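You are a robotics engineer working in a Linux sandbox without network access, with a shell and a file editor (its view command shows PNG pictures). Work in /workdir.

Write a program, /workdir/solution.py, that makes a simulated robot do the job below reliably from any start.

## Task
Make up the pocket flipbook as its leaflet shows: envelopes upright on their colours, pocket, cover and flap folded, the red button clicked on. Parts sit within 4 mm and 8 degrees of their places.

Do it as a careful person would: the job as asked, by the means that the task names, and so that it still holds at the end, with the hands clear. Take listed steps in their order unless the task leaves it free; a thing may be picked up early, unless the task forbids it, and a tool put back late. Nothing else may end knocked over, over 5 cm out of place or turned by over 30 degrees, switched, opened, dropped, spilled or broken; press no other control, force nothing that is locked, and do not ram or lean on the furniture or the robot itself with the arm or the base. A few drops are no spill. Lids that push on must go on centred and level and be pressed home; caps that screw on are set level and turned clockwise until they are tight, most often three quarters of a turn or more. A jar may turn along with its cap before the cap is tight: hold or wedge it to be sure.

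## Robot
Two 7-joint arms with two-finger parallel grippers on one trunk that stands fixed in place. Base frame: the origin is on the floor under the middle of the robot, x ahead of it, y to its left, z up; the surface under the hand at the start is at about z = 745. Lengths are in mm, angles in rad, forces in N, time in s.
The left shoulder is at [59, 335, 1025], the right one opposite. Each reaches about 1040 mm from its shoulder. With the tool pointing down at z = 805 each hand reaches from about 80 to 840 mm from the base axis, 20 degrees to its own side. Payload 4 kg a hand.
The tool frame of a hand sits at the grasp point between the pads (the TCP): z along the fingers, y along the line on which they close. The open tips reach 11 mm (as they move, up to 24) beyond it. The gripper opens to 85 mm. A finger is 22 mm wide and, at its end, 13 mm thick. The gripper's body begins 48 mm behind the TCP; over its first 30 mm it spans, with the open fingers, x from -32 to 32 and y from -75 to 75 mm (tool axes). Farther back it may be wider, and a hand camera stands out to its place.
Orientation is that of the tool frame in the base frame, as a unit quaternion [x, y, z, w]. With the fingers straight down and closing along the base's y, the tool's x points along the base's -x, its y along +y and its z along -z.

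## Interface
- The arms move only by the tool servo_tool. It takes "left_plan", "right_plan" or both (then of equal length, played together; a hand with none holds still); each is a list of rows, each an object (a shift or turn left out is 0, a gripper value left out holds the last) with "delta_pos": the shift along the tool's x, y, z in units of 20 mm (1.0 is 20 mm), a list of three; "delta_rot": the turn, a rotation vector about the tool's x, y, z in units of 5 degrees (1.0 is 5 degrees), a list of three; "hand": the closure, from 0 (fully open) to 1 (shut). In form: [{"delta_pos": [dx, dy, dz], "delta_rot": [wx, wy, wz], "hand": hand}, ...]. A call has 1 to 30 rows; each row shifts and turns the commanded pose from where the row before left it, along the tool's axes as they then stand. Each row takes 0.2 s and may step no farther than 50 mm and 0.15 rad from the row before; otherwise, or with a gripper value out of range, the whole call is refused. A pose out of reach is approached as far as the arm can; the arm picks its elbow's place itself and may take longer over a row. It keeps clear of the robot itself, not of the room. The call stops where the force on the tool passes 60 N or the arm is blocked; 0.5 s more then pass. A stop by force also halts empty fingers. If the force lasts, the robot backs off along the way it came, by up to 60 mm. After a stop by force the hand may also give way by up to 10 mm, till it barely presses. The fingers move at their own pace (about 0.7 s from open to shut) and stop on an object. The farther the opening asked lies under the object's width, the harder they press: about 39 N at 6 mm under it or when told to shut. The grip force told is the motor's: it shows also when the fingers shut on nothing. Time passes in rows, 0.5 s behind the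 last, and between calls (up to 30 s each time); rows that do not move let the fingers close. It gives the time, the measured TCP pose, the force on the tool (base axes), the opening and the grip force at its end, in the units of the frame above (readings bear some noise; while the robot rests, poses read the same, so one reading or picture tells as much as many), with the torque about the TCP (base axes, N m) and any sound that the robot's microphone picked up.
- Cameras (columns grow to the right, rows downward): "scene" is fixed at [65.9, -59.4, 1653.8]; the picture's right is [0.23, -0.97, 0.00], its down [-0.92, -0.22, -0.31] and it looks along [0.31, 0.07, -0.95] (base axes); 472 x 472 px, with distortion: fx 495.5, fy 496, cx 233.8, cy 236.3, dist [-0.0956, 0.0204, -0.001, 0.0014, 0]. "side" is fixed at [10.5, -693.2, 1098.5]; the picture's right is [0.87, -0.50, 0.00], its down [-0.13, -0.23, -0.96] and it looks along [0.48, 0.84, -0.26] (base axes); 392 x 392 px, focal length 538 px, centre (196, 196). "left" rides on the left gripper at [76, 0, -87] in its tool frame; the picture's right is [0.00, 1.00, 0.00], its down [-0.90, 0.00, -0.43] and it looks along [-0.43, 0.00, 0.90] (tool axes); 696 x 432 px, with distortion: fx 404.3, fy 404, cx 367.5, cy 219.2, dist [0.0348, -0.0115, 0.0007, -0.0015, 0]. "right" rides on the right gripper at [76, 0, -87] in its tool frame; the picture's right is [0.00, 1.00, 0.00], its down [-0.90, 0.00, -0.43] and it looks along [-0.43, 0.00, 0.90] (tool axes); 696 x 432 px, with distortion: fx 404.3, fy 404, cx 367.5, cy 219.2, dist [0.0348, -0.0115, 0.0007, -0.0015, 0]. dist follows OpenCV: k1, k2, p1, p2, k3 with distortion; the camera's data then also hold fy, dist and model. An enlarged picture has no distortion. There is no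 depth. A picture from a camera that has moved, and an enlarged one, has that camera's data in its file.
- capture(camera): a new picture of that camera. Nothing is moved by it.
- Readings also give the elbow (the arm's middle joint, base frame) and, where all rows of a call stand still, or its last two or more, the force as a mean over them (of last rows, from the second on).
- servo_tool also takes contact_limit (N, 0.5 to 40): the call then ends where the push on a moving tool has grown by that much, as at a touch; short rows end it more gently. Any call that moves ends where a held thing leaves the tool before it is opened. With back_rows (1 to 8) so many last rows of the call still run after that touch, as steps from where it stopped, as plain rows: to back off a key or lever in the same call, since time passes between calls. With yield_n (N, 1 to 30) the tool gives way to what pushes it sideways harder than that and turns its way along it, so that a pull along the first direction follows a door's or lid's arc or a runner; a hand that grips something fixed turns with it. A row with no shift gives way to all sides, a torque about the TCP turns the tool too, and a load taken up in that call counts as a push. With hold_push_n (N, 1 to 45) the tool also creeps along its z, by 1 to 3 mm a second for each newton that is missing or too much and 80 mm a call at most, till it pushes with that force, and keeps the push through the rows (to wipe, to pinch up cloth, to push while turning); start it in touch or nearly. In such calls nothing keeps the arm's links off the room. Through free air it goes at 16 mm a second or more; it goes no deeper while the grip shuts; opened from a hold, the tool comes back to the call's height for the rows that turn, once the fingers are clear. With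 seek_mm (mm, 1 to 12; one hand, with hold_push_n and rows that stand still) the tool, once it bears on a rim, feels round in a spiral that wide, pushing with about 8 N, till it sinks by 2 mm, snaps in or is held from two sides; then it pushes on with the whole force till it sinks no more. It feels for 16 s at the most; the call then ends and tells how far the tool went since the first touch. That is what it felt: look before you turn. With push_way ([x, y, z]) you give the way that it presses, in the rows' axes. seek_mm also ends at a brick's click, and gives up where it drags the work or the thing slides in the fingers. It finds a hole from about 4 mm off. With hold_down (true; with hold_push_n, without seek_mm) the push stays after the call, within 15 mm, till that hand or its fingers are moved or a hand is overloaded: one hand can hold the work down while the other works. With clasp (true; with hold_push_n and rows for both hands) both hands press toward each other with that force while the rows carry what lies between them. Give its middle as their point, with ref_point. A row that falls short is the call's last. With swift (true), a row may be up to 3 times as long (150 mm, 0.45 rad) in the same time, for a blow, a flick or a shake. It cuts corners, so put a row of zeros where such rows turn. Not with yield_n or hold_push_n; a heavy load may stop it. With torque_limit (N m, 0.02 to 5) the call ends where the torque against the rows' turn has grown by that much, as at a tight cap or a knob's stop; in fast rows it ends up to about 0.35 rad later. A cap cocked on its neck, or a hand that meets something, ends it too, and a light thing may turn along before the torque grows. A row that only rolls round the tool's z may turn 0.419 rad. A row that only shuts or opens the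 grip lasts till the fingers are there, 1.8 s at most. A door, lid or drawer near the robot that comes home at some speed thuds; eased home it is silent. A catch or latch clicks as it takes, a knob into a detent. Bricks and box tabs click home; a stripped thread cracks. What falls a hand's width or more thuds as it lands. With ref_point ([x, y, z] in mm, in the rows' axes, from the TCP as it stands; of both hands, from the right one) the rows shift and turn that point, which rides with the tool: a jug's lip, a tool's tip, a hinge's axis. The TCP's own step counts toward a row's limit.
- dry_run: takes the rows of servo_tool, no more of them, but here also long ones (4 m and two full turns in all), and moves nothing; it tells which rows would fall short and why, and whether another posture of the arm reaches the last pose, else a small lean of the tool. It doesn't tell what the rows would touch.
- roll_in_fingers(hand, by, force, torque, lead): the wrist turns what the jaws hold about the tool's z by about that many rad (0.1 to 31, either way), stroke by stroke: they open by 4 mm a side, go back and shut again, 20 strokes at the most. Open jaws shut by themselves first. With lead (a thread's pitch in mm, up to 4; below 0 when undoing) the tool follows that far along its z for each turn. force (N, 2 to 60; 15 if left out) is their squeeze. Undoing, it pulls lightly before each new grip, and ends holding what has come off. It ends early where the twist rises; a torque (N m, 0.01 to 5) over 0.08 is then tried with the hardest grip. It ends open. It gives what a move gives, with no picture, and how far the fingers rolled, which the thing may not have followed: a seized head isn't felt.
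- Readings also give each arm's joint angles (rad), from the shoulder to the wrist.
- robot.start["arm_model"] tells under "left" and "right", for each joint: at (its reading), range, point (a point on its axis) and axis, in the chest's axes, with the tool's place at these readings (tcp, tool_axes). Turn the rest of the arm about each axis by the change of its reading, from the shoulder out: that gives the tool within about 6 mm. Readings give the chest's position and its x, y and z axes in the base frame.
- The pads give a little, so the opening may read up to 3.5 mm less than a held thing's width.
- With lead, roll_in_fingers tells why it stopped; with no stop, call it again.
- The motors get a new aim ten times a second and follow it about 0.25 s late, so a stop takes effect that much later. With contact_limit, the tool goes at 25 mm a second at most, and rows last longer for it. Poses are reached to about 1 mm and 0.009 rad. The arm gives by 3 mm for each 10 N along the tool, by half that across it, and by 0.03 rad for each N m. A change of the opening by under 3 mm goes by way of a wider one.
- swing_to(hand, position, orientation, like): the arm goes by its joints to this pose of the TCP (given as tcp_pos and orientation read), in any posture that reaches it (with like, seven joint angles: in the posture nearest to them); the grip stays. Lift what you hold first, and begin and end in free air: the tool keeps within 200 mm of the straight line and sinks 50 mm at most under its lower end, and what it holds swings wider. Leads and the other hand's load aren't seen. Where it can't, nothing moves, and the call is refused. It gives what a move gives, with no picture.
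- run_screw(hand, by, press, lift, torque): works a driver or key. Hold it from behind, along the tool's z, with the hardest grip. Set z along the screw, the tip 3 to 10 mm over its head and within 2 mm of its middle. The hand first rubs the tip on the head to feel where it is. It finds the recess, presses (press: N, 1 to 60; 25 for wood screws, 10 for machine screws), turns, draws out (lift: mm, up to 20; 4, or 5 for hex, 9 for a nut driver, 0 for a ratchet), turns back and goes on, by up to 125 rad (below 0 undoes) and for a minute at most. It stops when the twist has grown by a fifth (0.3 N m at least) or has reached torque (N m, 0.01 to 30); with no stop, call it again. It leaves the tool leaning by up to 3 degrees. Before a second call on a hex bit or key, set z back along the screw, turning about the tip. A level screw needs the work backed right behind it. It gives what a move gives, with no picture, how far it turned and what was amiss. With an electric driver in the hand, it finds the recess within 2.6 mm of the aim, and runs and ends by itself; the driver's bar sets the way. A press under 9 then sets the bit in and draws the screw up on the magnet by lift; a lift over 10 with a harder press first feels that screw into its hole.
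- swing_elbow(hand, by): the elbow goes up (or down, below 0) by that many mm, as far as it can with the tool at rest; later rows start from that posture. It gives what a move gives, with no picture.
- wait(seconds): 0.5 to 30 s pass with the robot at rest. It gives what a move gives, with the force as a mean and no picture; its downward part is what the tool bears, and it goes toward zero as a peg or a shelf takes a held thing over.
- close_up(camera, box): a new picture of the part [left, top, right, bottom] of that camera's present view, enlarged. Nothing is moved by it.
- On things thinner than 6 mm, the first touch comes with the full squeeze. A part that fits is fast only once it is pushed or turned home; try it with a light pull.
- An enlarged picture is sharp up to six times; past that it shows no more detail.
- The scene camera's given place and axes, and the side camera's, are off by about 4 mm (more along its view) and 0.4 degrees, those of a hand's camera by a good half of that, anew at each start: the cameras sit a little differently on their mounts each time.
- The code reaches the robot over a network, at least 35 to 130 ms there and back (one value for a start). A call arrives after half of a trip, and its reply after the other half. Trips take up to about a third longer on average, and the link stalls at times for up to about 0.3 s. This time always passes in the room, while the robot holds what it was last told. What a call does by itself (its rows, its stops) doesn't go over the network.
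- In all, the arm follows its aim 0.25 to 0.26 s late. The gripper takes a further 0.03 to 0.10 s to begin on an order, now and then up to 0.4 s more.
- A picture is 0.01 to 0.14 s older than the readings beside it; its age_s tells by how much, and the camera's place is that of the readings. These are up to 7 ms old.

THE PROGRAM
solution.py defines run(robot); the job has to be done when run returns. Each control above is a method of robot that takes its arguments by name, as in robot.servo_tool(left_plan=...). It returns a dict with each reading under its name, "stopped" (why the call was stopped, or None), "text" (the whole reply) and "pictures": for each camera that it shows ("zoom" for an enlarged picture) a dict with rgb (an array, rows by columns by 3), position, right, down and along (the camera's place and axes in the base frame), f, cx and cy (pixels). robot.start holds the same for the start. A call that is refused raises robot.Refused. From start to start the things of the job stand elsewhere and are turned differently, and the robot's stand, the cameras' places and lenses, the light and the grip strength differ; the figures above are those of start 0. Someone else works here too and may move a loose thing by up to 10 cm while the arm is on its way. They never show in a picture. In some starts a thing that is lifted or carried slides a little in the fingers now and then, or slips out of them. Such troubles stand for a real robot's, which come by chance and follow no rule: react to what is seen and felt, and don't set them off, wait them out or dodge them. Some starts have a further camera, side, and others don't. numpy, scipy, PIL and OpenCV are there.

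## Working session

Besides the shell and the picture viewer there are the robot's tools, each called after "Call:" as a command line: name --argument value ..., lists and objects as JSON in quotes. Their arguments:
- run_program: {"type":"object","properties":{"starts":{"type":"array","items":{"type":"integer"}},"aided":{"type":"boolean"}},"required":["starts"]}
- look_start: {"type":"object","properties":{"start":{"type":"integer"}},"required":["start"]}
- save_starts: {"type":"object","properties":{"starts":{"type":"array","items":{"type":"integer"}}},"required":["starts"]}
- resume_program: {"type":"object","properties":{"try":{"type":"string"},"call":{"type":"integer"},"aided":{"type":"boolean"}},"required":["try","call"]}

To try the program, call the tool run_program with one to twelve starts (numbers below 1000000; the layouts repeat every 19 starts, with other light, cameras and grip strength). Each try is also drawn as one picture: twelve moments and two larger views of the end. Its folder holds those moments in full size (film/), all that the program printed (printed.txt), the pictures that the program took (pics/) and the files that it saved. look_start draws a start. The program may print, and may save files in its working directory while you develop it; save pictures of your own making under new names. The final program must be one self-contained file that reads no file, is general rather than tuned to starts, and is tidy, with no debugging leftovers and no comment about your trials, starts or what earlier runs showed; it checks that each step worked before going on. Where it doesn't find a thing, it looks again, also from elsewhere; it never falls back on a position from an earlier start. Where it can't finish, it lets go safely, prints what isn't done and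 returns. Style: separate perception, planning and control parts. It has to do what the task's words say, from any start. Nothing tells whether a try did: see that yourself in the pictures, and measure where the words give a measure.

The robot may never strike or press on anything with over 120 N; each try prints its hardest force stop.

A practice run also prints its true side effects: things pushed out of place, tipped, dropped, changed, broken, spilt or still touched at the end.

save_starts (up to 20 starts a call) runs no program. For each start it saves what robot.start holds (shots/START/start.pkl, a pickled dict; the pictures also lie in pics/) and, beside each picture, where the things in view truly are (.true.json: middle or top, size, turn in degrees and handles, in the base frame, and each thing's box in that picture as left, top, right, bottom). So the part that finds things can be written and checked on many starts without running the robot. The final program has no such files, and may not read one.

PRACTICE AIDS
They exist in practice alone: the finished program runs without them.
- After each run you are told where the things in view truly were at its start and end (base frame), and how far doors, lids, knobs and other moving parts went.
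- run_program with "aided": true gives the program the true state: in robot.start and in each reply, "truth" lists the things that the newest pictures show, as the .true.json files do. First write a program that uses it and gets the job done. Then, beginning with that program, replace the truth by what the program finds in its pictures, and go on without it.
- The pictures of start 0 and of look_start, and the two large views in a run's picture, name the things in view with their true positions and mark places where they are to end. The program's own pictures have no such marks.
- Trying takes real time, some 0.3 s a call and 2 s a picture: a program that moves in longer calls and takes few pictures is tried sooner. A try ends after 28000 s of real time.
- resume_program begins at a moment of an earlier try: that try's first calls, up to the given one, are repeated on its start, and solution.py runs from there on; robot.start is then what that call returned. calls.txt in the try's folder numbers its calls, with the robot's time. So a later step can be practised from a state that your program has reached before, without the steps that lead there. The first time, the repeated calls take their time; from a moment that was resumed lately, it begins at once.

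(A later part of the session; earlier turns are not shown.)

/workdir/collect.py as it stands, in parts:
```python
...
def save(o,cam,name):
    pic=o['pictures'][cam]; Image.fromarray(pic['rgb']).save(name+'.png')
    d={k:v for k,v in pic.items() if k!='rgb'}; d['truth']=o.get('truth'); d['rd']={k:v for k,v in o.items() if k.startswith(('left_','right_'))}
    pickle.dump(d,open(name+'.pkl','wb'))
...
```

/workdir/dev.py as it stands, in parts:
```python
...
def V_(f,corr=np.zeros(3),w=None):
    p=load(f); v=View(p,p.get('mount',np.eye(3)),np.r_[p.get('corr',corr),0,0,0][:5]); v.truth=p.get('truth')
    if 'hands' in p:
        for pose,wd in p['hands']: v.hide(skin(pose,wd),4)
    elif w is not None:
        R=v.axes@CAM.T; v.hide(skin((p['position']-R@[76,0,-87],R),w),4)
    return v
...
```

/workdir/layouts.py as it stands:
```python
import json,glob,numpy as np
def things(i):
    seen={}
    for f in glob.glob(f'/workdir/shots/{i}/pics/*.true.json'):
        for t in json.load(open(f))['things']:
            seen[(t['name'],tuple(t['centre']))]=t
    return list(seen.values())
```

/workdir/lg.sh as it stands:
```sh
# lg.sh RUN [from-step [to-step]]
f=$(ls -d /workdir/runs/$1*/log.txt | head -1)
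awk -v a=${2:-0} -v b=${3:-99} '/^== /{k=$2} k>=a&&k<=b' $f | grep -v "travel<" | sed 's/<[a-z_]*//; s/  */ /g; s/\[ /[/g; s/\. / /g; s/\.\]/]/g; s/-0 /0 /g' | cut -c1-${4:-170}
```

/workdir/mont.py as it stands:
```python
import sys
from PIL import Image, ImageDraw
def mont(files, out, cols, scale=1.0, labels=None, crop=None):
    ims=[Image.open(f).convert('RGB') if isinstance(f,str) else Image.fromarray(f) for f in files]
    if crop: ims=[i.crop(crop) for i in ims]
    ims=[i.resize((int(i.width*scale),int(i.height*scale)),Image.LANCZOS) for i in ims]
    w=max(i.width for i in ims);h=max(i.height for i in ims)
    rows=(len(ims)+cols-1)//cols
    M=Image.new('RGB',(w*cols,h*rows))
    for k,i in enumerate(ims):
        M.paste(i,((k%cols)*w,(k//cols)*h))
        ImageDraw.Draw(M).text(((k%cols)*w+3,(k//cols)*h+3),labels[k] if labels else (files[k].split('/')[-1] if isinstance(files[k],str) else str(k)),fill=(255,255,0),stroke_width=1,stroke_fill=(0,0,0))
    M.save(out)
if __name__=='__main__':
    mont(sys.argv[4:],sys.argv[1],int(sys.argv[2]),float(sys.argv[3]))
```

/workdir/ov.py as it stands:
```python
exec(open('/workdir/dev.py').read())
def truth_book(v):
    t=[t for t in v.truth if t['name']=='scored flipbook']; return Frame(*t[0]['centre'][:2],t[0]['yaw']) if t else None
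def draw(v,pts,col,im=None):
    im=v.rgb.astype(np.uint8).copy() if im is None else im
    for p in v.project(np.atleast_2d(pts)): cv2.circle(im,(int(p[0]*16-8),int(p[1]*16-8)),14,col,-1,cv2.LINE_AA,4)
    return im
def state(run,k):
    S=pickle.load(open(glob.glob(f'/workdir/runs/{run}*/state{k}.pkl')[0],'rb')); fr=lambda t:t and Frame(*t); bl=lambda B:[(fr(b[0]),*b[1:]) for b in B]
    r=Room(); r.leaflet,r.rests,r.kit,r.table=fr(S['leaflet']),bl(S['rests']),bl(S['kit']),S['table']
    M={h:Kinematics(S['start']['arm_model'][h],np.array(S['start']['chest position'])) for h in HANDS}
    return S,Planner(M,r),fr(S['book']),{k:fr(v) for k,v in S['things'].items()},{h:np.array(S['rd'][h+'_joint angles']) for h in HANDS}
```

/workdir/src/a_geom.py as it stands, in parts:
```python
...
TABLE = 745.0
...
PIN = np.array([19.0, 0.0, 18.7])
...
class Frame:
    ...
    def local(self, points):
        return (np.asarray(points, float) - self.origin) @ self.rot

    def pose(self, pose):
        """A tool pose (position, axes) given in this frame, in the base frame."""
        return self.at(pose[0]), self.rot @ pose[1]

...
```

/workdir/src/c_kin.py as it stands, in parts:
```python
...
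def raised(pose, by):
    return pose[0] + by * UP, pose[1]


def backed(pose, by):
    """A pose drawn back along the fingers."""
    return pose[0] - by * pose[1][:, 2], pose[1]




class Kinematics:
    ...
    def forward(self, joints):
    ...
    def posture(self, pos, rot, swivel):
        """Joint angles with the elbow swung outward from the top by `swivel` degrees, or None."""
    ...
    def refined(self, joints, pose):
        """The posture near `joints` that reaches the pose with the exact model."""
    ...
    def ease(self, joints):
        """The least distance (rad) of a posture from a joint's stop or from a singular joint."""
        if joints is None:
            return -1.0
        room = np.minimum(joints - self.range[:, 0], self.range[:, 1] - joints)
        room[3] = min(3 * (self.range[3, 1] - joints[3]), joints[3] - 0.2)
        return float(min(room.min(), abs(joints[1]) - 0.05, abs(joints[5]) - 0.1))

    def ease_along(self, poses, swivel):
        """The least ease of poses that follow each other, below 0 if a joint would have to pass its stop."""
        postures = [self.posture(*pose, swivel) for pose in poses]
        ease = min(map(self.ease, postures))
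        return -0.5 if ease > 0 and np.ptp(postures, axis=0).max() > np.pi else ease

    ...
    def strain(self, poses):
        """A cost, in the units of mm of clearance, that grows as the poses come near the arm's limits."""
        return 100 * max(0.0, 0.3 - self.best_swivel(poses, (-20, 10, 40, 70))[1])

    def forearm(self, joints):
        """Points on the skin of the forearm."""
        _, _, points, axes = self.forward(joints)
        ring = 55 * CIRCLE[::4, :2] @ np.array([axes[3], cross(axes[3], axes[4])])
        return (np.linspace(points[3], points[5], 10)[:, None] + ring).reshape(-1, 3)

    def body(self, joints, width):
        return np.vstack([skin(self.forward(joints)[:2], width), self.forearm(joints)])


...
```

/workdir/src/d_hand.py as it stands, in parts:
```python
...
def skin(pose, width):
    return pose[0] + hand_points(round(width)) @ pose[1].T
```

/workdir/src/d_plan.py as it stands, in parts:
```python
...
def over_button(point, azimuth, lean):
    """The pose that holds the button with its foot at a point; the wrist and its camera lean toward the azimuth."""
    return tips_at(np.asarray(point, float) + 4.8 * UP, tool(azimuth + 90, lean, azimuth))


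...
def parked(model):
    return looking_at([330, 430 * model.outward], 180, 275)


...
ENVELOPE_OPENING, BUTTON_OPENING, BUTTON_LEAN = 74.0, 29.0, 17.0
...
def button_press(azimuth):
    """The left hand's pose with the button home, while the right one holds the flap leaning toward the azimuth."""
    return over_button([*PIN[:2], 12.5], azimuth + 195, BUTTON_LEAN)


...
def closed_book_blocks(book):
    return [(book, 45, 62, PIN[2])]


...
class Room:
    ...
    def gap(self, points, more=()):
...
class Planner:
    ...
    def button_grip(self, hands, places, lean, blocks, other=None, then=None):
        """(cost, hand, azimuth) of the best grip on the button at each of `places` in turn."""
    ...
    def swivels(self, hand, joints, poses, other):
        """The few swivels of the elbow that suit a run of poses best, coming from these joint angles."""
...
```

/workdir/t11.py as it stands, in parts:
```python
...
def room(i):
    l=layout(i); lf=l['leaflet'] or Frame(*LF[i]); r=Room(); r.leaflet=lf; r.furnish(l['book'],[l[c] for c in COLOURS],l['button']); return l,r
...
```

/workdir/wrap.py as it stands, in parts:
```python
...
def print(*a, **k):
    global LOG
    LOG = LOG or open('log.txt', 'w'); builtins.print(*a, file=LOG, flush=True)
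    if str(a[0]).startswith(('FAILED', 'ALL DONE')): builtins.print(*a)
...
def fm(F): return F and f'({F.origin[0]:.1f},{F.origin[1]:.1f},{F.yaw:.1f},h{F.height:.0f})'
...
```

```bash
cd /workdir; sh lg.sh 052_start22; echo; sh lg.sh 052_start4; echo; sh lg.sh 052_start13 0 1; sh lg.sh 052_start13 6; cat dev.py
```

```text
== 0 finding the parts @call 0 t=0
 20 see red True (479.7,137.7,-80.5,h13) err [0.7 0.2] 0.5
 22 see cream True (395.2,123.2,-80.2,h13) err [1.2 -0.4] 0.2
 25 see blue True (493.1,-234.2,-90.2,h13) err [-1.2 -0.1] 0.2
 27 see green True (407.2,-233.4,-90.3,h13) err [-1.4 -0.2] 0.3
 29 see button True (461.6,-136.7,0.0,h0) err [-0.6 1.7] -157.0
 corr [1.7 0.4 -2.7 -0.1 0.3] [-2.4 3.8 5.5 0.1 0.3] [3 -3 0 0 0] book (452.6,-34.1,-85.7,h0) leaflet (571.1,-87.4,-89.7,h0)
== 1 making room @call 29 t=109
 book_place [24 18] 0 -105 0.0
 button_place [78.9 -16.7] [-130 85]
 32 see button True (461.2,-136.4,0.0,h0) err [-0.2 1.4] -157.0
 36 take r grip [102.6 0.7 4.7] F [0 0 -0] w0.0/35
 37 take r grip [102.7 0.5 5.7] F [0 0 0] w28.8/0
 41 see button True (503.2,-184.7,0.0,h0) err [-0.2 0.7] -151.0
 button_place [130 21.2] [-130 85]
 44 see button True (502.9,-185.0,0.0,h0) err [0.1 1 ] -151.0
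 50 see button True (503.1,-185.1,0.0,h0) err [-0.1 1.1] -151.0
 button_place [130.3 21.2] [-130 85]
 53 see button True (503.1,-184.6,0.0,h0) err [-0.1 0.6] -151.0
 59 see button True (503.3,-184.8,0.0,h0) err [-0.3 1.8] -152.0
 button_place [130 21.3] [-130 85]
 62 see button True (503.3,-184.5,0.0,h0) err [-0.3 1.5] -152.0
 68 see button True (503.6,-184.1,0.0,h0) err [-0.6 1.1] -152.0
 button_place [129.4 21.7] [-130 85]
 71 see button True (503.4,-184.3,0.0,h0) err [-0.4 1.3] -152.0
 77 see button True (503.4,-184.1,0.0,h0) err [-0.4 1.1] -152.0
 button_place [129.4 21.5] [-130 85]
 80 see button True (503.1,-184.2,0.0,h0) err [-0.1 1.2] -152.0
 86 see button True (503.3,-184.3,0.0,h0) err [-0.3 1.3] -152.0
== 2 the red envelope @call 86 t=188
 91 see red True (479.5,137.6,-80.4,h13) err [0.6 0.4] 0.4
 95 take l grip [-169.4 39.9 11.4] F [0 0 1] w61.9/17
 98 book True (455.3,-41.0,-87.9,h0) 5.9 err [1.1 0.7] -0.1
 99 lay_envelope l follow False [-93.5 31.6 16.3] F [0 0 0] w61.9/16
 snowflake [-1.2 0.4 0 ]
 103 lay_envelope l touch True [-91.3 29.5 1.9] F [0 -1 1] w61.9/16
 104 release l grip [-91.3 29.5 3.9] F [0 0 1] w69.2/0
 106 book True (455.5,-41.1,-87.9,h0) 1.3 err [0.9 0.4] -0.1
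 snowflake [1.5 -1.7 0 ]
 107 press_envelope l grip [-92.6 28.9 42.7] F [-1 0 0] w0.0/34
 109 press_envelope l touch True [-93.2 31 3.8] F [0 0 1] w0.0/34
 110 press_envelope l press [-93.1 31 3.5] F [-3 -2 10] w0.0/34
== 3 the cream envelope @call 111 t=226
 114 see cream True (395.3,123.1,-80.4,h13) err [1 -0.5] 0.4
 118 take l grip [-166.4 -54.4 11.4] F [-1 1 -0] w61.8/17
 121 book True (455.8,-41.2,-87.9,h0) 1.5 err [0.8 0.2] -0.1
 122 lay_envelope l follow False [-0.1 -30.5 12.8] F [-1 0 1] w61.8/17
 snowflake [-0.8 0 0 ]
 126 lay_envelope l touch True [0.4 -31.2 1.7] F [0 0 1] w61.8/17
 127 release l grip [0.4 -31.2 3.9] F [1 0 -0] w69.4/0
 129 book True (455.5,-41.5,-87.9,h0) 4.7 err [0.5 0.4] -0.1
 snowflake [-0.4 0 0 ]
 130 press_envelope l grip [1.4 -31.8 43.1] F [0 0 -0] w0.0/33
 132 press_envelope l touch True [-0.2 -32.1 3.9] F [1 1 -0] w0.0/34
 133 press_envelope l press [0 -32 3.5] F [-3 -1 10] w0.0/34
== 4 the blue envelope @call 134 t=254
 138 see blue False (493.1,-234.2,-90.2,h13) err [-14.2 -1.2] -2.8
 141 see blue True (495.9,-222.0,-86.9,h0) err [-2.2 -3.8] -6.1
 144 see blue False (495.9,-222.0,-86.9,h0) err [-2.2 -3.8] -6.1
 147 see blue True (495.6,-223.1,-87.8,h0) err [-3.2 -3.5] -5.2
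 150 see blue False (495.6,-223.1,-87.8,h0) err [-3.2 -3.5] -5.2
 153 see blue False (495.6,-223.1,-87.8,h0) err [-3.2 -3.5] -5.2
 157 see blue False (490.5,-221.5,-84.0,h0) err [-1.3 1.6] -9.0
 161 see blue True (491.8,-222.6,-86.8,h13) err [-2.6 0.3] -6.2
 164 see blue False (491.8,-222.6,-86.8,h13) err [-2.6 0.3] -6.2
 167 see blue True (491.9,-222.4,-87.2,h13) err [-2.4 0.2] -5.8
 170 see blue True (492.1,-222.9,-85.5,h13) err [-2.9 0.1] -7.5
 176 take r grip [182.6 31 12.4] F [0 1 4] w58.5/1
 177 take r grip [182.3 31 16.8] F [0 0 0] w73.8/0
 180 see blue False (492.1,-222.9,-85.5,h13) err [-8.9 -0.4] -12.5
 183 see blue True (494.1,-216.0,-94.5,h0) err [-1.8 -3.2] -3.5
 186 see blue False (494.1,-216.0,-94.5,h0) err [-1.8 -3.2] -3.5
 189 see blue True (494.2,-216.3,-94.3,h0) err [-2 -3.4] -3.7
 192 see blue False (494.2,-216.3,-94.3,h0) err [-2 -3.4] -3.7
 195 see blue True (494.3,-216.3,-94.2,h0) err [-2 -3.4] -3.8
 198 see blue True (491.0,-217.0,-90.0,h13) err [-3 -0] -8.0
 200 see blue False (491.0,-217.0,-90.0,h13) err [-3 -0] -8.0
 203 see blue True (494.3,-216.3,-94.0,h0) err [-2.1 -3.5] -4.0
 206 see blue False (494.3,-216.3,-94.0,h0) err [-2.1 -3.5] -4.0
 209 see blue True (494.3,-216.4,-94.5,h0) err [-2.2 -3.5] -3.5
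FAILED the blue envelope the hand did not get over the blue envelope
 # failed g1 p20 s0 c5 w0 f18 [0.5 0.4] -0.1 0

== 0 finding the parts @call 0 t=0
 20 see red True (747.7,44.3,-131.8,h13) err [0.1 0.4] -0.2
 22 see cream True (684.4,101.4,-131.8,h13) err [0.6 -0.1] -0.2
 25 see blue True (458.1,-193.8,-134.4,h13) err [-1.2 0.1] 0.4
 27 see green True (396.3,-133.7,-134.5,h13) err [-1 0] 0.5
 30 see button False (862.2,117.1,0.0,h0) err [-455.2 -126.1] 132.0
 34 see button False (862.2,117.1,0.0,h0) err [-455.2 -126.1] 132.0
 38 see button False (862.2,117.1,0.0,h0) err [-455.2 -126.1] 132.0
FAILED finding the parts the button does not show clearly
 # failed [-0.2 0.8] 0.0 0

== 0 finding the parts @call 0 t=0
 20 see red True (396.9,86.0,-90.5,h13) err [-1 0] -0.5
 22 see cream True (311.1,86.8,-90.6,h13) err [-1.1 -0.1] -0.4
 25 see blue True (405.4,-305.7,-105.7,h13) err [0.4 -0.3] -0.3
 27 see green True (322.7,-282.4,-105.8,h13) err [0.5 0.4] -0.2
 29 see button True (279.0,-40.2,0.0,h0) err [0 -0.8] -109.0
 corr [-1.8 0.4 0.8 -0.2 0.4] [1.2 -2.4 2.3 -0.2 -0.2] [9 9 0 0 0] book (381.3,-87.6,-73.8,h0) leaflet (532.5,-115.2,-87.8,h0)
== 1 making room @call 29 t=91
 book_place [18 30] -20 -120 0.0
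 button_place [-47.2 -139.5] [-85 85]
 32 see button True (278.8,-40.3,0.0,h0) err [0.2 -0.7] -109.0
 36 take r grip [-73.8 -85 5.1] F [1 0 -0] w18.0/31
 38 move_button r follow False [-34.7 138.7 9.4] F [0 0 0] w17.7/32
 39 move_button r touch True [-33.3 139.6 6.3] F [0 0 0] w17.7/32
 40 release r grip [-33.3 139.5 7 ] F [0 0 -1] w28.6/0
 44 see button True (505.7,-16.1,0.0,h0) err [-0.7 -0.9] -101.0
 button_place [-86.3 85 ] None
 49 slide_book l touch True [-5.4 0.6 1.5] F [-1 0 1] w85.3/0
 50 slide_book l press [15 32.8 1.1] F [0 -2 5] w85.6/1
 55 book True (412.8,-93.4,-86.4,h0) 6.7 err [0.2 -6.8] 0.4
 button_place [-86.3 85 ] None
 60 slide_book l touch True [-4.8 -0.2 1.5] F [-1 0 0] w85.3/0
 61 slide_book l press [0.6 3.4 1.3] F [0 -2 6] w85.4/0
 66 book True (409.6,-95.4,-89.4,h0) 6.6 err [0.6 -0.6] 0.4
 button_place [-86.3 85 ] None
 71 slide_book l touch True [-4.5 0.7 1.5] F [0 0 1] w85.3/0
 72 slide_book l press [-2.1 7.1 1.2] F [0 -3 8] w85.5/0
 77 book True (414.6,-96.9,-92.1,h0) 7.0 err [0.1 -0.6] 0.1
 button_place [-86.3 85 ] None
== 6 the pocket @call 202 t=427
 205 see button True (505.7,-16.2,0.0,h0) err [-0.7 -0.8] -101.0
 207 book True (415.4,-92.4,-92.4,h0) 1.0 err [0.6 -0.4] 0.4
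 button_place [-86.2 85 ] None
 213 slide_book l touch True [-3.8 -0.8 4.2] F [-1 -1 0] w85.4/0
 214 slide_book l press [0.6 1.1 3.7] F [-2 1 6] w85.4/1
 219 book True (417.4,-97.0,-93.5,h0) 4.6 err [1 -0.3] 0.5
 button_place [-86.2 85 ] None
 224 hold l touch True [-3.7 35.8 4.5] F [0 0 0] w0.1/23
 225 hold l press [-3.3 36 2.4] F [-5 -3 19] w0.1/24
 233 fold_pocket r touch True [32.6 -108.6 2.1] F [-1 -1 0] w0.0/26
 234 fold_pocket r press [32.4 -97.4 17.8] F [0 -1 0] w0.0/26
 235 fold_pocket r follow False [28.4 -41.2 13.6] F [1 0 0] w0.0/25
 236 hold r touch True [28 -40.1 10.5] F [0 0 2] w0.0/26
 237 hold r press [28.1 -38.1 5 ] F [3 0 19] w0.0/22
 242 book True (417.9,-100.3,-93.4,h0) 4.6 err [-1.2 -1 ] 0.4
 # done6 g46 p134 s0 c4 w1 f22 [-1.2 -1 ] 0.4 0
== 7 the cover @call 244 t=542
 248 crease l touch True [-109.6 29.3 5.6] F [0 -1 0] w64.6/0
 249 crease l press [-102.3 29.8 5.3] F [-5 1 2] w65.4/3
 250 crease l press [-35.6 29.5 78.2] F [0 0 -0] w64.6/0
 252 fold_cover l follow False [-120.1 29.1 21.1] F [0 0 1] w50.2/0
 253 fold_cover l follow False [-52.8 29.8 57.4] F [0 0 1] w50.2/0
 254 fold_cover l grip [-53.4 29.6 53.6] F [-3 0 0] w4.3/32
 255 fold_cover l follow False [-40.7 29.4 57.6] F [-1 -1 1] w4.3/32
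 258 hold r touch True [49.9 -39.7 2.9] F [1 -1 1] w0.0/26
 259 hold r press [49.8 -39.5 1.5] F [2 -1 14] w0.0/26
 260 fold_cover l grip [-40.7 29.3 59.8] F [-1 0 0] w39.8/0
 262 fold_cover l follow False [-62.4 34.7 60.8] F [0 1 0] w0.0/26
 263 fold_cover l follow False [-9.5 36.7 20.2] F [0 1 -0] w0.0/26
 265 fold_cover r follow False [71.6 22.2 15.5] F [1 1 -0] w0.0/26
 266 hold r touch True [72.1 21 2.7] F [0 0 1] w0.0/26
 267 hold r press [72.1 20.8 1.8] F [1 -2 13] w0.0/22
 268 fold_cover l follow True [-8.2 36.4 11.4] F [1 1 1] w0.0/26
 269 seat l press [-8.6 36.5 9.8] F [-2 -3 7] w0.0/26
 270 fold_cover l press [-8.4 36.7 9.2] F [-1 -1 10] w0.0/26
 # done7 g47 p131 s100 c80 w0 f0 [0.8 -0.9] 0.4 0
== 8 the flap @call 272 t=604
 find_pin [20.4 0.3 17.9] [('ipbook', array([1.7, 0.2, 9 ])), ('button', array([-88.2, 82.1, 6 ]))]
 282 crease r touch True [83.6 -22.6 3.1] F [0 0 -0] w24.1/0
 283 crease r press [75.3 -23.2 2.8] F [6 -2 1] w25.2/3
 284 crease r press [50.9 -22.8 32 ] F [0 0 -0] w24.0/0
 285 fold_flap r follow False [79.8 -23.5 15.5] F [1 -1 -1] w35.8/0
 291 fold_flap r follow False [14.1 -23.5 29.3] F [0 0 0] w35.8/0
 301 fold_flap r follow True [20.6 -36.1 13.6] F [0 1 1] w0.0/25
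 302 seat r press [20.8 -36.3 12.8] F [0 0 5] w0.0/24
 303 fold_flap r press [20.7 -36.2 12.4] F [1 0 7] w0.0/24
 # done8 g48 p130 s100 c81 w95 f86 [-0.6 -0.1] -1.6 0
== 9 the button @call 306 t=667
FAILED the button the left arm found no free way
 # failed g48 p130 s100 c81 w95 f86 [-1.7 0.8] -1.6 0
import glob,pickle,json,os,time
from PIL import Image
exec(''.join(open(f).read() for f in sorted(glob.glob('/workdir/src/[a-f]_*.py'))))
np.set_printoptions(precision=2,suppress=True,linewidth=170)
from layouts import things
from mont import mont
def load(n):
    p=pickle.load(open(n+'.pkl','rb')); p['rgb']=np.array(Image.open(n+'.png').convert('RGB')); return p
SHOTS=sorted(int(os.path.basename(d)) for d in glob.glob('/workdir/shots/*'))
def shot(i,cam): return pickle.load(open(f'/workdir/shots/{i}/start.pkl','rb'))['pictures'][cam]
LAYT={}
def layout(i):
    i%=19
    if i in LAYT: return LAYT[i]
    T={}
    for k in SHOTS:
        if k%19==i:
            for t in things(k): T[t['name'],tuple(np.round(np.array(t['centre'])/4))]=t
    for f in glob.glob('/workdir/runs/*/out_*.pkl')+glob.glob('/workdir/runs/*/scene.pkl'):
        if int(f.split('start')[1].split('/')[0])%19==i:
            for t in pickle.load(open(f,'rb'))['truth'] or []: T[t['name'],tuple(np.round(np.array(t['centre'])/4))]=t
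    T=list(T.values()); fr=lambda t,h=0:Frame(*t['centre'][:2],t['yaw'],h); o={}
    o['book']=fr([t for t in T if t['name']=='scored flipbook'][0])
    env=sorted([t for t in T if 'hook' in t['name']],key=lambda t:-t['centre'][1])
    env=[t for k,t in enumerate(env) if all(np.linalg.norm(np.array(t['centre'])-e['centre'])>10 for e in env[:k])]
    for pair,names in((env[:2],('cream','red')),(env[2:],('green','blue'))):
        for t,n in zip(sorted(pair,key=lambda t:t['centre'][0]),names): o[n]=fr(t,13)
    o['button']=fr([t for t in T if 'button' in t['name']][0])
    l=[t for t in T if t['name']=='pocket flipbook leaflet']; o['leaflet']=fr(l[0]).moved(0,-96.5) if l else None
    o['all']=T; LAYT[i]=o; return o
CAM=np.array([[0,1,0],[-.902,0,-.431],[-.431,0,.902]]).T
def V_(f,corr=np.zeros(3),w=None):
    p=load(f); v=View(p,p.get('mount',np.eye(3)),np.r_[p.get('corr',corr),0,0,0][:5]); v.truth=p.get('truth')
    if 'hands' in p:
        for pose,wd in p['hands']: v.hide(skin(pose,wd),4)
    elif w is not None:
        R=v.axes@CAM.T; v.hide(skin((p['position']-R@[76,0,-87],R),w),4)
    return v
def fm(F): return f'({F.origin[0]:.1f},{F.origin[1]:.1f},{F.yaw:.1f})'
```

```bash
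cd /workdir; ls runs/052_start22 | head -80; cat runs/052_start22/printed.txt | head -20; sed -n 30,60p runs/052_start22/calls.txt | cut -c1-200; python mont.py /tmp/m.png 2 1 runs/052_start22/v032_right.png runs/052_start22/v044_right.png runs/052_start22/v053_right.png runs/052_start22/v138_right.png
```

```text
calls.txt
film
film.png
i210_failed_side.png
i211_failed_scene.png
log.txt
pics
printed.txt
solution.py
state0.pkl
state1.pkl
state2.pkl
state3.pkl
state4.pkl
v003_scene.pkl
v003_scene.png
v005_left.pkl
v005_left.png
v007_left.pkl
v007_left.png
v009_left.pkl
v009_left.png
v012_right.pkl
v012_right.png
v014_right.pkl
v014_right.png
v016_right.pkl
v016_right.png
v018_scene.pkl
v018_scene.png
v020_left.pkl
v020_left.png
v022_left.pkl
v022_left.png
v025_right.pkl
v025_right.png
v027_right.pkl
v027_right.png
v029_right.pkl
v029_right.png
v032_right.pkl
v032_right.png
v041_right.pkl
v041_right.png
v044_right.pkl
v044_right.png
v050_right.pkl
v050_right.png
v053_right.pkl
v053_right.png
v059_right.pkl
v059_right.png
v062_right.pkl
v062_right.png
v068_right.pkl
v068_right.png
v071_right.pkl
v071_right.png
v077_right.pkl
v077_right.png
v080_right.pkl
v080_right.png
v086_right.pkl
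v086_right.png
v091_left.pkl
v091_left.png
v098_left.pkl
v098_left.png
v100_left.pkl
v100_left.png
v106_left.pkl
v106_left.png
v114_left.pkl
v114_left.png
v121_left.pkl
v121_left.png
v123_left.pkl
v123_left.png
v129_left.pkl
v129_left.png
FAILED the blue envelope the hand did not get over the blue envelope
30 113.7 s servo_tool
31 114.8 s swing_to
32 115.0 s capture
33 116.5 s servo_tool
34 118.0 s servo_tool
35 118.8 s servo_tool
36 120.0 s servo_tool
37 121.4 s servo_tool
38 122.6 s servo_tool
39 124.3 s servo_tool
40 125.6 s swing_to
41 125.8 s capture
42 129.8 s servo_tool
43 131.1 s swing_to
44 131.2 s capture
45 132.7 s servo_tool
46 134.4 s servo_tool
47 135.6 s servo_tool
48 137.5 s servo_tool
49 138.8 s swing_to
50 138.9 s capture
51 142.5 s servo_tool
52 143.7 s swing_to
53 143.8 s capture
54 145.4 s servo_tool
55 147.1 s servo_tool
56 148.3 s servo_tool
57 150.0 s servo_tool
58 151.3 s swing_to
59 151.5 s capture
60 155.0 s servo_tool
```

View /tmp/m.png

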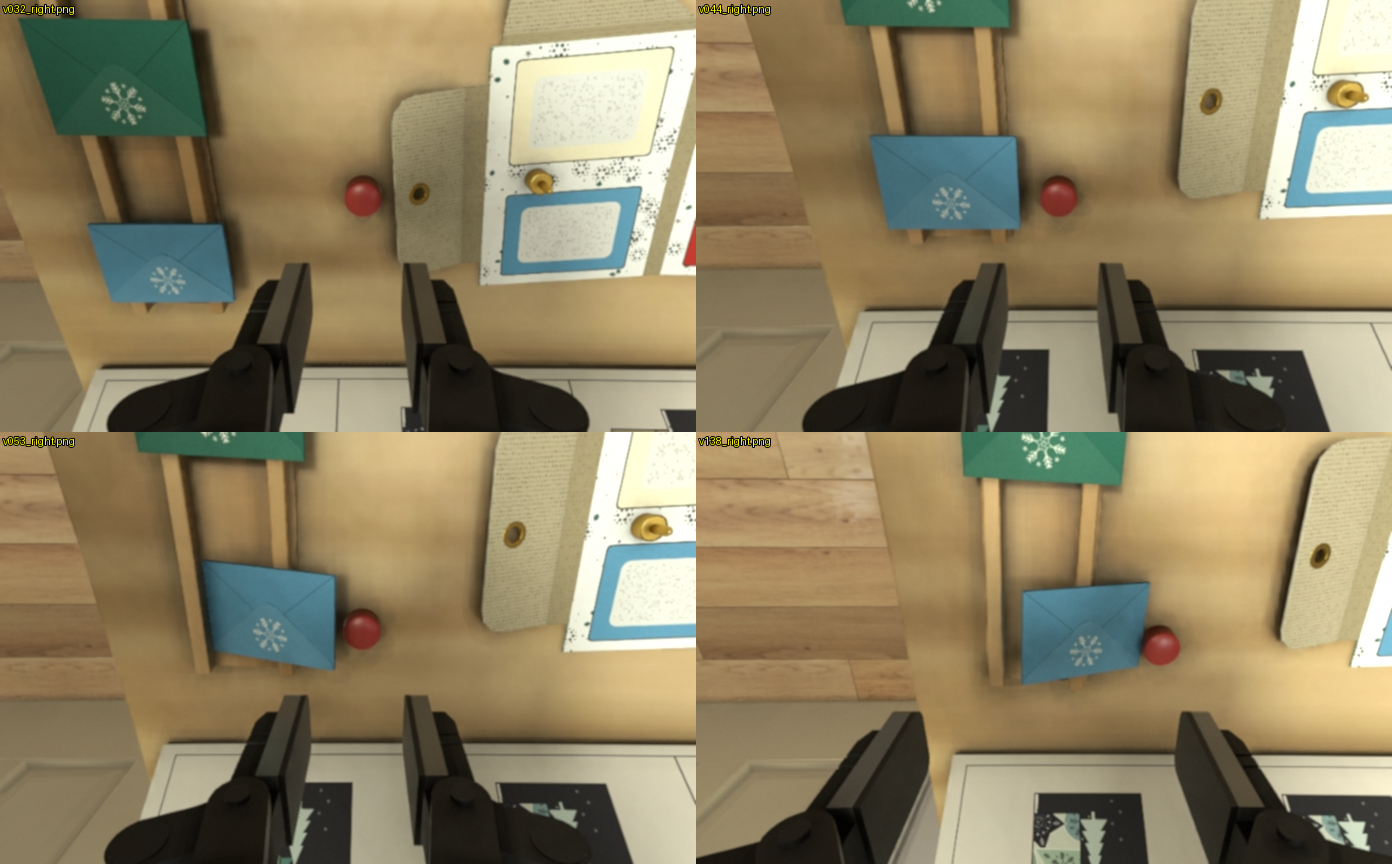

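```bash
cd /workdir; ls runs/052_start4 | grep png | tr '\n' ' '; cat > /tmp/a.py <<'E'
exec(open('/workdir/ov.py').read())
v=V_('runs/052_start4/v018_scene')
im=draw(v,np.array([[862,117,751.],[407,-9,751]]),(0,255,0))
Image.fromarray(im).resize((944,944),Image.LANCZOS).save('/tmp/s.png')
print([ (t['name'],t['centre']) for t in v.truth])
E
python /tmp/a.py; sh lg.sh 052_start4 | head -3; python mont.py /tmp/m.png 2 1 /tmp/s.png runs/052_start4/v030_*.png
```

```text
film.png i039_failed_side.png i040_failed_scene.png v003_scene.png v005_left.png v007_left.png v009_left.png v012_right.png v014_right.png v016_right.png v018_scene.png v020_left.png v022_left.png v025_right.png v027_right.png v030_left.png v032_scene.png v034_left.png v036_scene.png v038_left.png [('scored flipbook', [521.0, -45.0, 755.0]), ('hook-backed envelope', [748.0, 44.0, 759.0]), ('hook-backed envelope', [397.0, -133.0, 759.0]), ('hook-backed envelope', [459.0, -193.0, 759.0]), ('hook-backed envelope', [684.0, 101.0, 759.0]), ('closure button', [407.0, -9.0, 751.0]), ('envelope rest', [428.0, -163.0, 751.0]), ('scored flipbook closure flap', [496.0, -111.0, 752.0])]
== 0 finding the parts @call 0 t=0
 20 see red True (747.7,44.3,-131.8,h13) err [0.1 0.4] -0.2
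 22 see cream True (684.4,101.4,-131.8,h13) err [0.6 -0.1] -0.2
```

View /tmp/m.png

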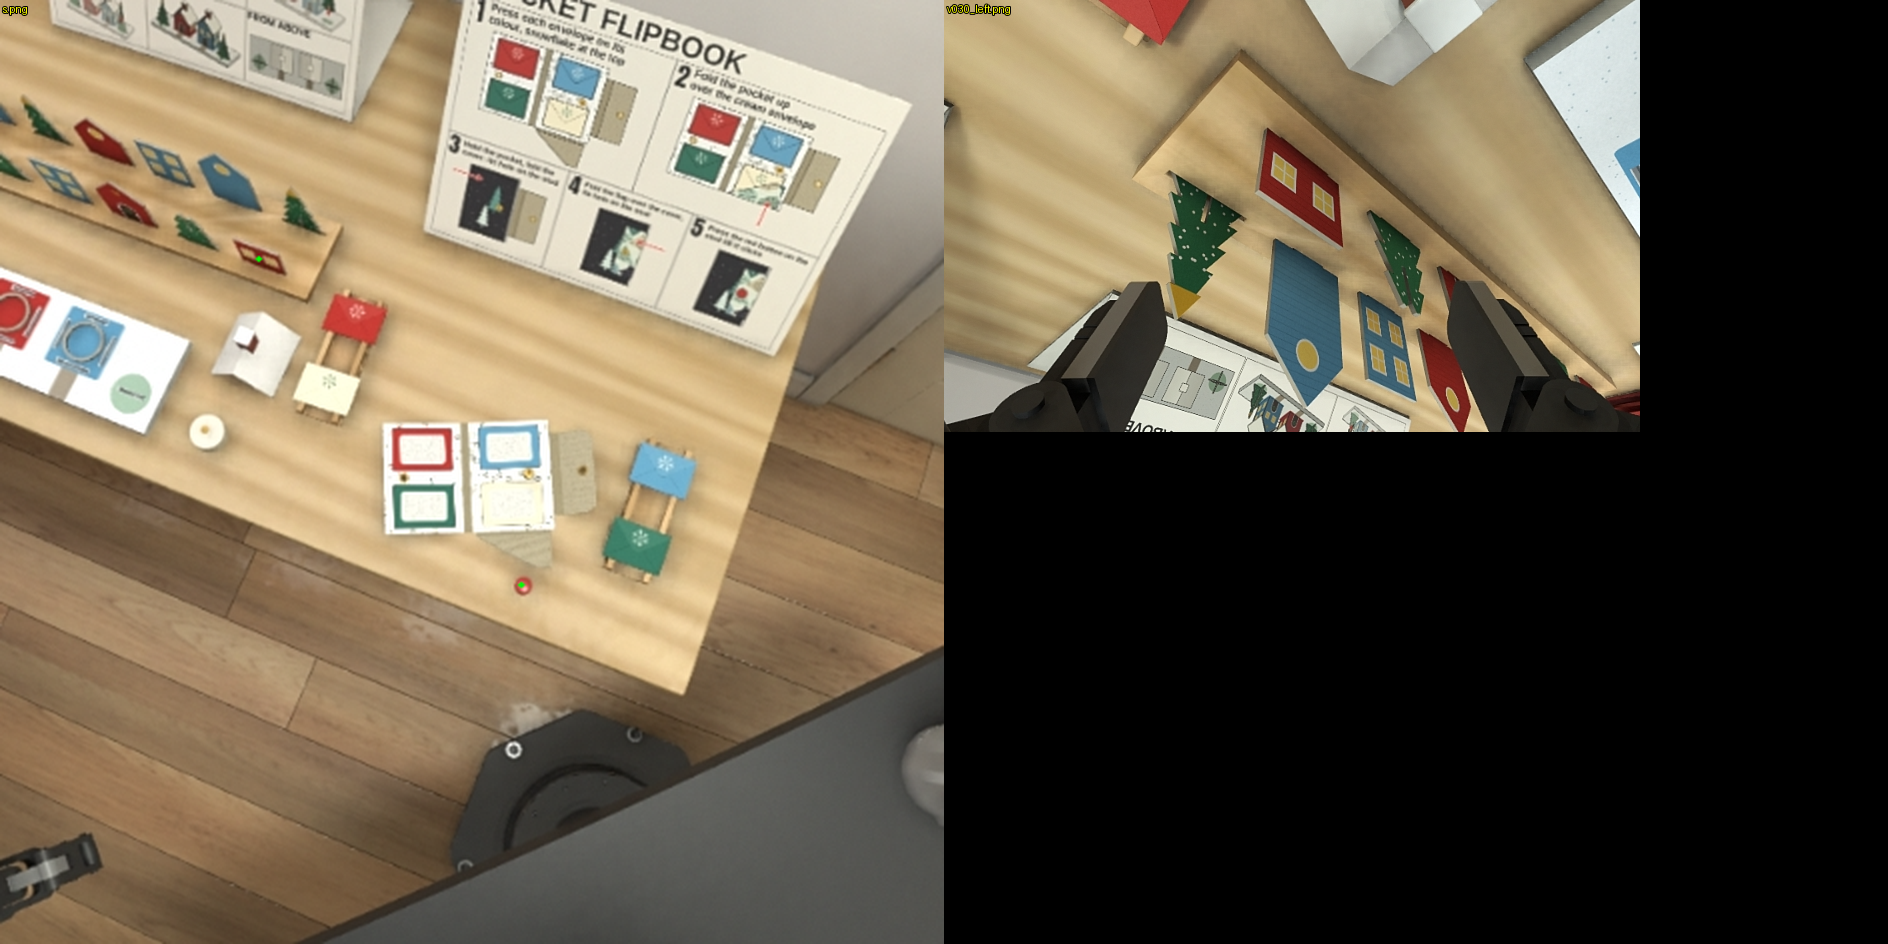

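```bash
cd /workdir; cat > /tmp/a.py <<'E'
exec(open('/workdir/ov.py').read())
S,P,book,things,J=state('052_start13',9)
L,R=P.models['left'],P.models['right']
other=cKDTree(R.body(J['right'],0))
press=book.pose(button_press(S['az']))
b=things['button']
c,hand,az=P.button_grip(['left'],[b],BUTTON_LEAN,closed_book_blocks(book),other,press)
print(c,az,fm(book),fm(P.room.leaflet),P.room.leaflet.local(b.origin))
grip=over_button(b.origin,az,BUTTON_LEAN)
poses=[backed(grip,75),grip,press]
for sw in range(-20,81,10):
    print(sw,round(L.ease_along(poses,sw),2),[ (round(P.room.gap(L.forearm(p)),0),round(P.room.gap(skin(q,29)),0),round(other.query(L.body(p,29))[0].min())) for q in poses for p in [L.posture(*q,sw)] if p is not None])
print(P.swivels('left',J['left'],poses,other), J['left'], book.local(L.forward(J['left'])[0]))
for a in range(0,360,15):
    g=over_button(b.origin,a,BUTTON_LEAN); print(a,[round(P.room.gap(skin(backed(g,k),29))) for k in (0,30,75)],round(L.strain([g,press])),round(other.query(skin(g,29))[0].min()),end=' | ')
E
python /tmp/a.py
```

```text
0.803006406645864 135 (418.1,-101.7,-93.4) (532.5,-115.2,-87.8) [-100.    -23.07    0.  ]
-20 0.38 [(np.float64(278.0), np.float64(56.0), 58), (np.float64(224.0), np.float64(5.0), 47), (np.float64(165.0), np.float64(40.0), 10)]
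-10 0.27 [(np.float64(273.0), np.float64(56.0), 58), (np.float64(220.0), np.float64(5.0), 46), (np.float64(163.0), np.float64(40.0), 11)]
0 0.16 [(np.float64(269.0), np.float64(56.0), 57), (np.float64(217.0), np.float64(5.0), 45), (np.float64(163.0), np.float64(40.0), 9)]
10 -0.5 [(np.float64(266.0), np.float64(56.0), 57), (np.float64(214.0), np.float64(5.0), 43), (np.float64(161.0), np.float64(40.0), 7)]
20 -0.5 [(np.float64(263.0), np.float64(56.0), 57), (np.float64(211.0), np.float64(5.0), 42), (np.float64(159.0), np.float64(40.0), 6)]
30 -0.5 [(np.float64(261.0), np.float64(56.0), 57), (np.float64(208.0), np.float64(5.0), 41), (np.float64(157.0), np.float64(40.0), 6)]
40 -0.5 [(np.float64(260.0), np.float64(56.0), 58), (np.float64(206.0), np.float64(5.0), 41), (np.float64(156.0), np.float64(40.0), 7)]
50 -0.5 [(np.float64(258.0), np.float64(56.0), 59), (np.float64(204.0), np.float64(5.0), 41), (np.float64(155.0), np.float64(40.0), 8)]
60 -0.5 [(np.float64(256.0), np.float64(56.0), 61), (np.float64(203.0), np.float64(5.0), 42), (np.float64(153.0), np.float64(40.0), 9)]
70 -0.5 [(np.float64(252.0), np.float64(56.0), 63), (np.float64(202.0), np.float64(5.0), 43), (np.float64(151.0), np.float64(40.0), 11)]
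80 -0.5 [(np.float64(225.0), np.float64(56.0), 65), (np.float64(184.0), np.float64(5.0), 44), (np.float64(149.0), np.float64(40.0), 12)]
[-20, 0, -10] [-0.04  1.27 -1.17  1.53  0.79  0.78  2.22] [-18.12  32.72  39.36]
0 [-47, -40, -28] 0 114 | 15 [-47, -39, -28] 0 117 | 30 [-41, -32, -19] 0 111 | 45 [-28, -18, -3] 0 99 | 60 [-19, -7, 10] 0 84 | 75 [-19, -6, 13] 0 66 | 90 [-16, -1, 22] 0 52 | 105 [-8, 9, 34] 0 46 | 120 [-2, 17, 45] 0 41 | 135 [5, 26, 56] 0 45 | 150 [7, 29, 61] 0 45 | 165 [11, 33, 66] 0 29 | 180 [15, 37, 71] 0 8 | 195 [12, 34, 68] 0 8 | 210 [8, 30, 63] 0 14 | 225 [6, 26, 57] 0 12 | 240 [1, 20, 49] 0 27 | 255 [-7, 11, 37] 0 41 | 270 [-14, 2, 25] 0 44 | 285 [-19, -5, 15] 0 49 | 300 [-19, -8, 10] 0 59 | 315 [-23, -12, 3] 0 70 | 330 [-38, -29, -16] 0 85 | 345 [-46, -38, -26] 0 103 | 
```

```bash
cd /workdir; cat >> /tmp/a.py <<'E'
print()
pos,rot=L.forward(J['left'])[:2]
miss=TABLE+50-skin((pos,rot),0)[:,2].min()
here=backed((pos,rot),miss/-rot[2,2])
j0=L.refined(L.refined(J['left'],here),here)
def cl(q):
    p=L.body(q,29)[::4]; return (round(P.room.gap(p,P.room.kit)),round(p[:,2].min()-TABLE-PIN[2]),round(other.query(p)[0].min()))
print(j0,cl(j0))
goal=poses[0]
for sw in (-20,0,-10):
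  for via in ([], [raised(goal, 80)], [raised(here, 80)], [raised(here, 100), raised(goal, 100)],[raised(here, 80), parked(L), raised(goal, 100)]):
    post=[j0]+[L.posture(*p,sw) for p in via+[goal]]
    print(sw,[round(L.ease(p),2) for p in post],[np.min([cl(q) for q in np.linspace(a,b,15)],0) for a,b in zip(post,post[1:])])
print(post)
E
python /tmp/a.py | tail -19; sed -n 305,320p runs/052_start13/calls.txt; tail -5 runs/052_start13/log.txt
```

```text
[-20, 0, -10] [-0.04  1.27 -1.17  1.53  0.79  0.78  2.22] [-18.12  32.72  39.36]
0 [-47, -40, -28] 0 114 | 15 [-47, -39, -28] 0 117 | 30 [-41, -32, -19] 0 111 | 45 [-28, -18, -3] 0 99 | 60 [-19, -7, 10] 0 84 | 75 [-19, -6, 13] 0 66 | 90 [-16, -1, 22] 0 52 | 105 [-8, 9, 34] 0 46 | 120 [-2, 17, 45] 0 41 | 135 [5, 26, 56] 0 45 | 150 [7, 29, 61] 0 45 | 165 [11, 33, 66] 0 29 | 180 [15, 37, 71] 0 8 | 195 [12, 34, 68] 0 8 | 210 [8, 30, 63] 0 14 | 225 [6, 26, 57] 0 12 | 240 [1, 20, 49] 0 27 | 255 [-7, 11, 37] 0 41 | 270 [-14, 2, 25] 0 44 | 285 [-19, -5, 15] 0 49 | 300 [-19, -8, 10] 0 59 | 315 [-23, -12, 3] 0 70 | 330 [-38, -29, -16] 0 85 | 345 [-46, -38, -26] 0 103 | 
[-0.09  1.23 -1.23  1.53  0.75  0.86  2.25] (64, 24, 53)
-20 [0.76, 0.48] [array([ -8, -69,   1])]
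-20 [0.76, 0.49, 0.48] [array([  4, -49,   1]), array([51, 51, 58])]
-20 [0.76, 0.22, 0.48] [array([ -2, -41,   1]), array([51, 51, 52])]
-20 [0.76, 0.18, 0.46, 0.48] [array([  1, -37,   1]), array([103, 120,  75]), array([51, 51, 58])]
-20 [0.76, 0.22, 0.19, 0.46, 0.48] [array([ -2, -41,   1]), array([ 57, 101,  71]), array([ 80, 152,  98]), array([51, 51, 58])]
0 [0.76, 0.16] [array([ 34, -21,   1])]
0 [0.76, 0.12, 0.16] [array([56,  3,  3]), array([57, 55, 58])]
0 [0.76, 0.01, 0.16] [array([42, -2,  2]), array([57, 55, 55])]
0 [0.76, -0.02, 0.12, 0.16] [array([48,  1,  1]), array([110, 123,  72]), array([57, 55, 58])]
0 [0.76, 0.01, -0.09, 0.12, 0.16] [array([42, -2,  2]), array([107, 105,   2]), array([110, 155,   2]), array([57, 55, 58])]
-10 [0.76, 0.39] [array([ 13, -45,   1])]
-10 [0.76, 0.35, 0.39] [array([ 34, -24,   1]), array([53, 53, 58])]
-10 [0.76, 0.13, 0.39] [array([ 19, -21,   0]), array([53, 53, 52])]
-10 [0.76, 0.09, 0.33, 0.39] [array([ 23, -18,   1]), array([106, 121,  73]), array([53, 53, 58])]
-10 [0.76, 0.13, 0.07, 0.33, 0.39] [array([ 19, -21,   0]), array([ 62, 103,  69]), array([ 84, 154,  99]), array([53, 53, 58])]
[array([-0.09,  1.23, -1.23,  1.53,  0.75,  0.86,  2.25]), array([ 0.64,  0.71,  0.26,  1.5 , -0.83,  1.1 , -2.93]), array([ 1.24,  0.12,  1.72,  1.96, -0.13,  1.2 , -2.61]), array([ 0.88,  0.46,  0.36,  1.69, -0.32,  0.75, -2.72]), array([ 0.83,  0.61,  0.3 ,  1.81, -0.48,  0.49, -2.56])]
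305 667.4 s close_up
306 667.6 s close_up
307 669.2 s servo_tool
308 670.6 s servo_tool
309 674.0 s close_up
310 674.3 s close_up
311 675.7 s servo_tool
312 677.5 s servo_tool
313 681.7 s swing_to
314 688.2 s swing_to
   # done8 g48 p130 s100 c81 w95 f86 [-0.6 -0.1] -1.6 0
== 9 the button @call 306 t=667
 308 travel<reach_for l grip  [-27.8  36.3  50.2] F [-0. -0.  1.] w28.8/0
FAILED the button the left arm found no free way
   # failed g48 p130 s100 c81 w95 f86 [-1.7  0.8] -1.6 0
```

```bash
cd /workdir; for r in 052_start31 052_start16 052_start7; do sh lg.sh $r 6 6 | grep -A1 " book " | tail -2; sh lg.sh $r 9; ls runs/$r/v*.png | tail -7 | tr '\n' ' '; echo; done; cat mont.py
```

```text
 183 book True (481.3,-28.5,-108.7,h0) 4.6 err [0.2 0.8] -0.3
 # done6 g43 p136 s0 c4 w0 f22 [0.2 0.8] -0.3 0
== 9 the button @call 244 t=457
 248 see button True (588.4,23.1,0.0,h0) err [0.6 -0.1] -123.0
 253 take l grip [-89 83.1 5 ] F [0 0 0] w17.4/26
 find_pin [17 -1 17.9] [('ipbook', array([-1.8, -0.6, 10 ])), ('button', array([19.1, 0.2, 44 ]))]
 measure_button [19 0.4 37.9] [('ipbook', array([-1.8, -0.6, 10 ])), ('button', array([19.1, 0.2, 44 ]))]
 # probe g46 p131 s99 c81 w96 f85 [-1.8 -0.6] -0.3 0
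 true button-pin [array([0.3, -0.8])]
 >> 265 servo_tool stopped in row 11 (left hand): the force on the tool changed by as much as was asked; the commanded pose now lies on the row's line, as far along as t 
 265 click_button l touch True [17.3 -0.4 17.9] F [0 2 -2] w17.4/26
 266 click_button l press [17.5 -0.4 17.7] F [-1 0 10] w17.4/26
 267 release l grip [17.5 -0.2 18.7] F [0 -1 0] w28.7/0
 # done9 g46 p131 s99 c81 w96 f85 [-1.8 -0.6] -0.3 0
== 10 the last check @call 270 t=500
 # done10 [-1.1 -2.5] -1.3 0
ALL DONE 280 532.3
runs/052_start31/v183_left.png runs/052_start31/v219_right.png runs/052_start31/v220_right.png runs/052_start31/v248_left.png runs/052_start31/v259_left.png runs/052_start31/v260_left.png runs/052_start31/v277_right.png 
 180 book True (428.8,-41.3,-99.7,h0) 4.7 err [0.8 -0.7] -0.3
 # done6 g44 p135 s0 c4 w0 f22 [0.8 -0.7] -0.3 0
== 9 the button @call 242 t=448
 247 see button True (361.2,72.8,0.0,h0) err [-0.2 -0.8] 73.0
 254 take l grip [-104 -85.3 5.1] F [0 0 -0] w18.0/35
 find_pin [17 0.7 17.9] [('ipbook', array([-1.4, 1.2, 10 ])), ('button', array([19.1, -0.3, 43 ]))]
 measure_button [18.4 0.7 37.3] [('ipbook', array([-1.4, 1.2, 10 ])), ('button', array([19.1, -0.3, 43 ]))]
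 # probe g46 p132 s98 c82 w96 f85 [-1.4 1.2] -1.3 0
 true button-pin [array([-0.4, -1.9])]
 270 click_button l touch True [17.1 0.1 19.2] F [0 0 1] w18.0/34
 >> 271 servo_tool ['heard: snap']
 271 click_button l press [17.5 1.2 17.8] F [-2 0 12] w18.0/34
 272 release l grip [17.5 1.4 18.7] F [-1 0 -0] w28.8/0
 # done9 g46 p132 s97 c83 w98 f83 [-1.4 1.2] -1.3 0
== 10 the last check @call 275 t=493
 # done10 [-0.9 -1.7] -1.3 0
ALL DONE 285 525.1
runs/052_start16/v180_left.png runs/052_start16/v215_right.png runs/052_start16/v216_right.png runs/052_start16/v247_left.png runs/052_start16/v262_left.png runs/052_start16/v263_left.png runs/052_start16/v282_right.png 
 191 book True (372.2,71.3,-110.4,h0) 4.3 err [1.3 0.3] 0.4
 # done6 g41 p138 s0 c4 w1 f22 [1.3 0.3] 0.4 0
== 9 the button @call 252 t=434
 257 see button True (480.7,120.7,0.0,h0) err [0.3 -0.7] -26.0
 264 take l grip [-87 83.6 5.5] F [0 -1 1] w18.2/29
 find_pin [17.5 -1.3 17.9] [('ipbook', array([-1.4, 0.2, 9 ])), ('button', array([18.8, 0.2, 43 ]))]
 measure_button [19.2 0.4 37.3] [('ipbook', array([-1.4, 0.2, 9 ])), ('button', array([18.8, 0.2, 43 ]))]
 # probe g45 p132 s99 c81 w96 f85 [-1.4 0.2] -0.6 0
 true button-pin [array([1 , -2.2])]
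 278 click_button l touch True [18.4 -1.2 21.4] F [-2 0 -1] w18.2/30
 # probe g45 p132 s99 c82 w96 f85 [-1.4 0.2] -0.6 0
 true button-pin [array([-0.6, -0.6])]
 286 click_button l touch True [17.2 -1.2 19.2] F [0 0 -0] w18.2/29
 >> 287 servo_tool ['heard: snap']
 287 click_button l press [17.5 -0.4 18.2] F [1 -1 9] w18.2/28
 288 release l grip [17.4 -0.3 18.9] F [0 0 0] w28.5/0
 # done9 g45 p132 s99 c82 w96 f85 [-1.4 0.2] -0.6 0
== 10 the last check @call 291 t=494
 # done10 [0 -3.6] -1.6 0
ALL DONE 301 526.6
runs/052_start7/v191_left.png runs/052_start7/v226_right.png runs/052_start7/v227_right.png runs/052_start7/v257_left.png runs/052_start7/v270_left.png runs/052_start7/v271_left.png runs/052_start7/v298_left.png 
import sys
from PIL import Image, ImageDraw
def mont(files, out, cols, scale=1.0, labels=None, crop=None):
    ims=[Image.open(f).convert('RGB') if isinstance(f,str) else Image.fromarray(f) for f in files]
    if crop: ims=[i.crop(crop) for i in ims]
    ims=[i.resize((int(i.width*scale),int(i.height*scale)),Image.LANCZOS) for i in ims]
    w=max(i.width for i in ims);h=max(i.height for i in ims)
    rows=(len(ims)+cols-1)//cols
    M=Image.new('RGB',(w*cols,h*rows))
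    for k,i in enumerate(ims):
        M.paste(i,((k%cols)*w,(k//cols)*h))
        ImageDraw.Draw(M).text(((k%cols)*w+3,(k//cols)*h+3),labels[k] if labels else (files[k].split('/')[-1] if isinstance(files[k],str) else str(k)),fill=(255,255,0),stroke_width=1,stroke_fill=(0,0,0))
    M.save(out)
if __name__=='__main__':
    mont(sys.argv[4:],sys.argv[1],int(sys.argv[2]),float(sys.argv[3]))
```

```bash
cd /workdir; python mont.py /tmp/m.png 3 0.8 runs/052_start31/v183_left.png runs/052_start16/v180_left.png runs/052_start7/v191_left.png runs/052_start31/v277_right.png runs/052_start16/v282_right.png runs/052_start7/v298_left.png runs/052_start31/v260_left.png runs/052_start16/v263_left.png runs/052_start7/v271_left.png
```

```text
(no output)
```

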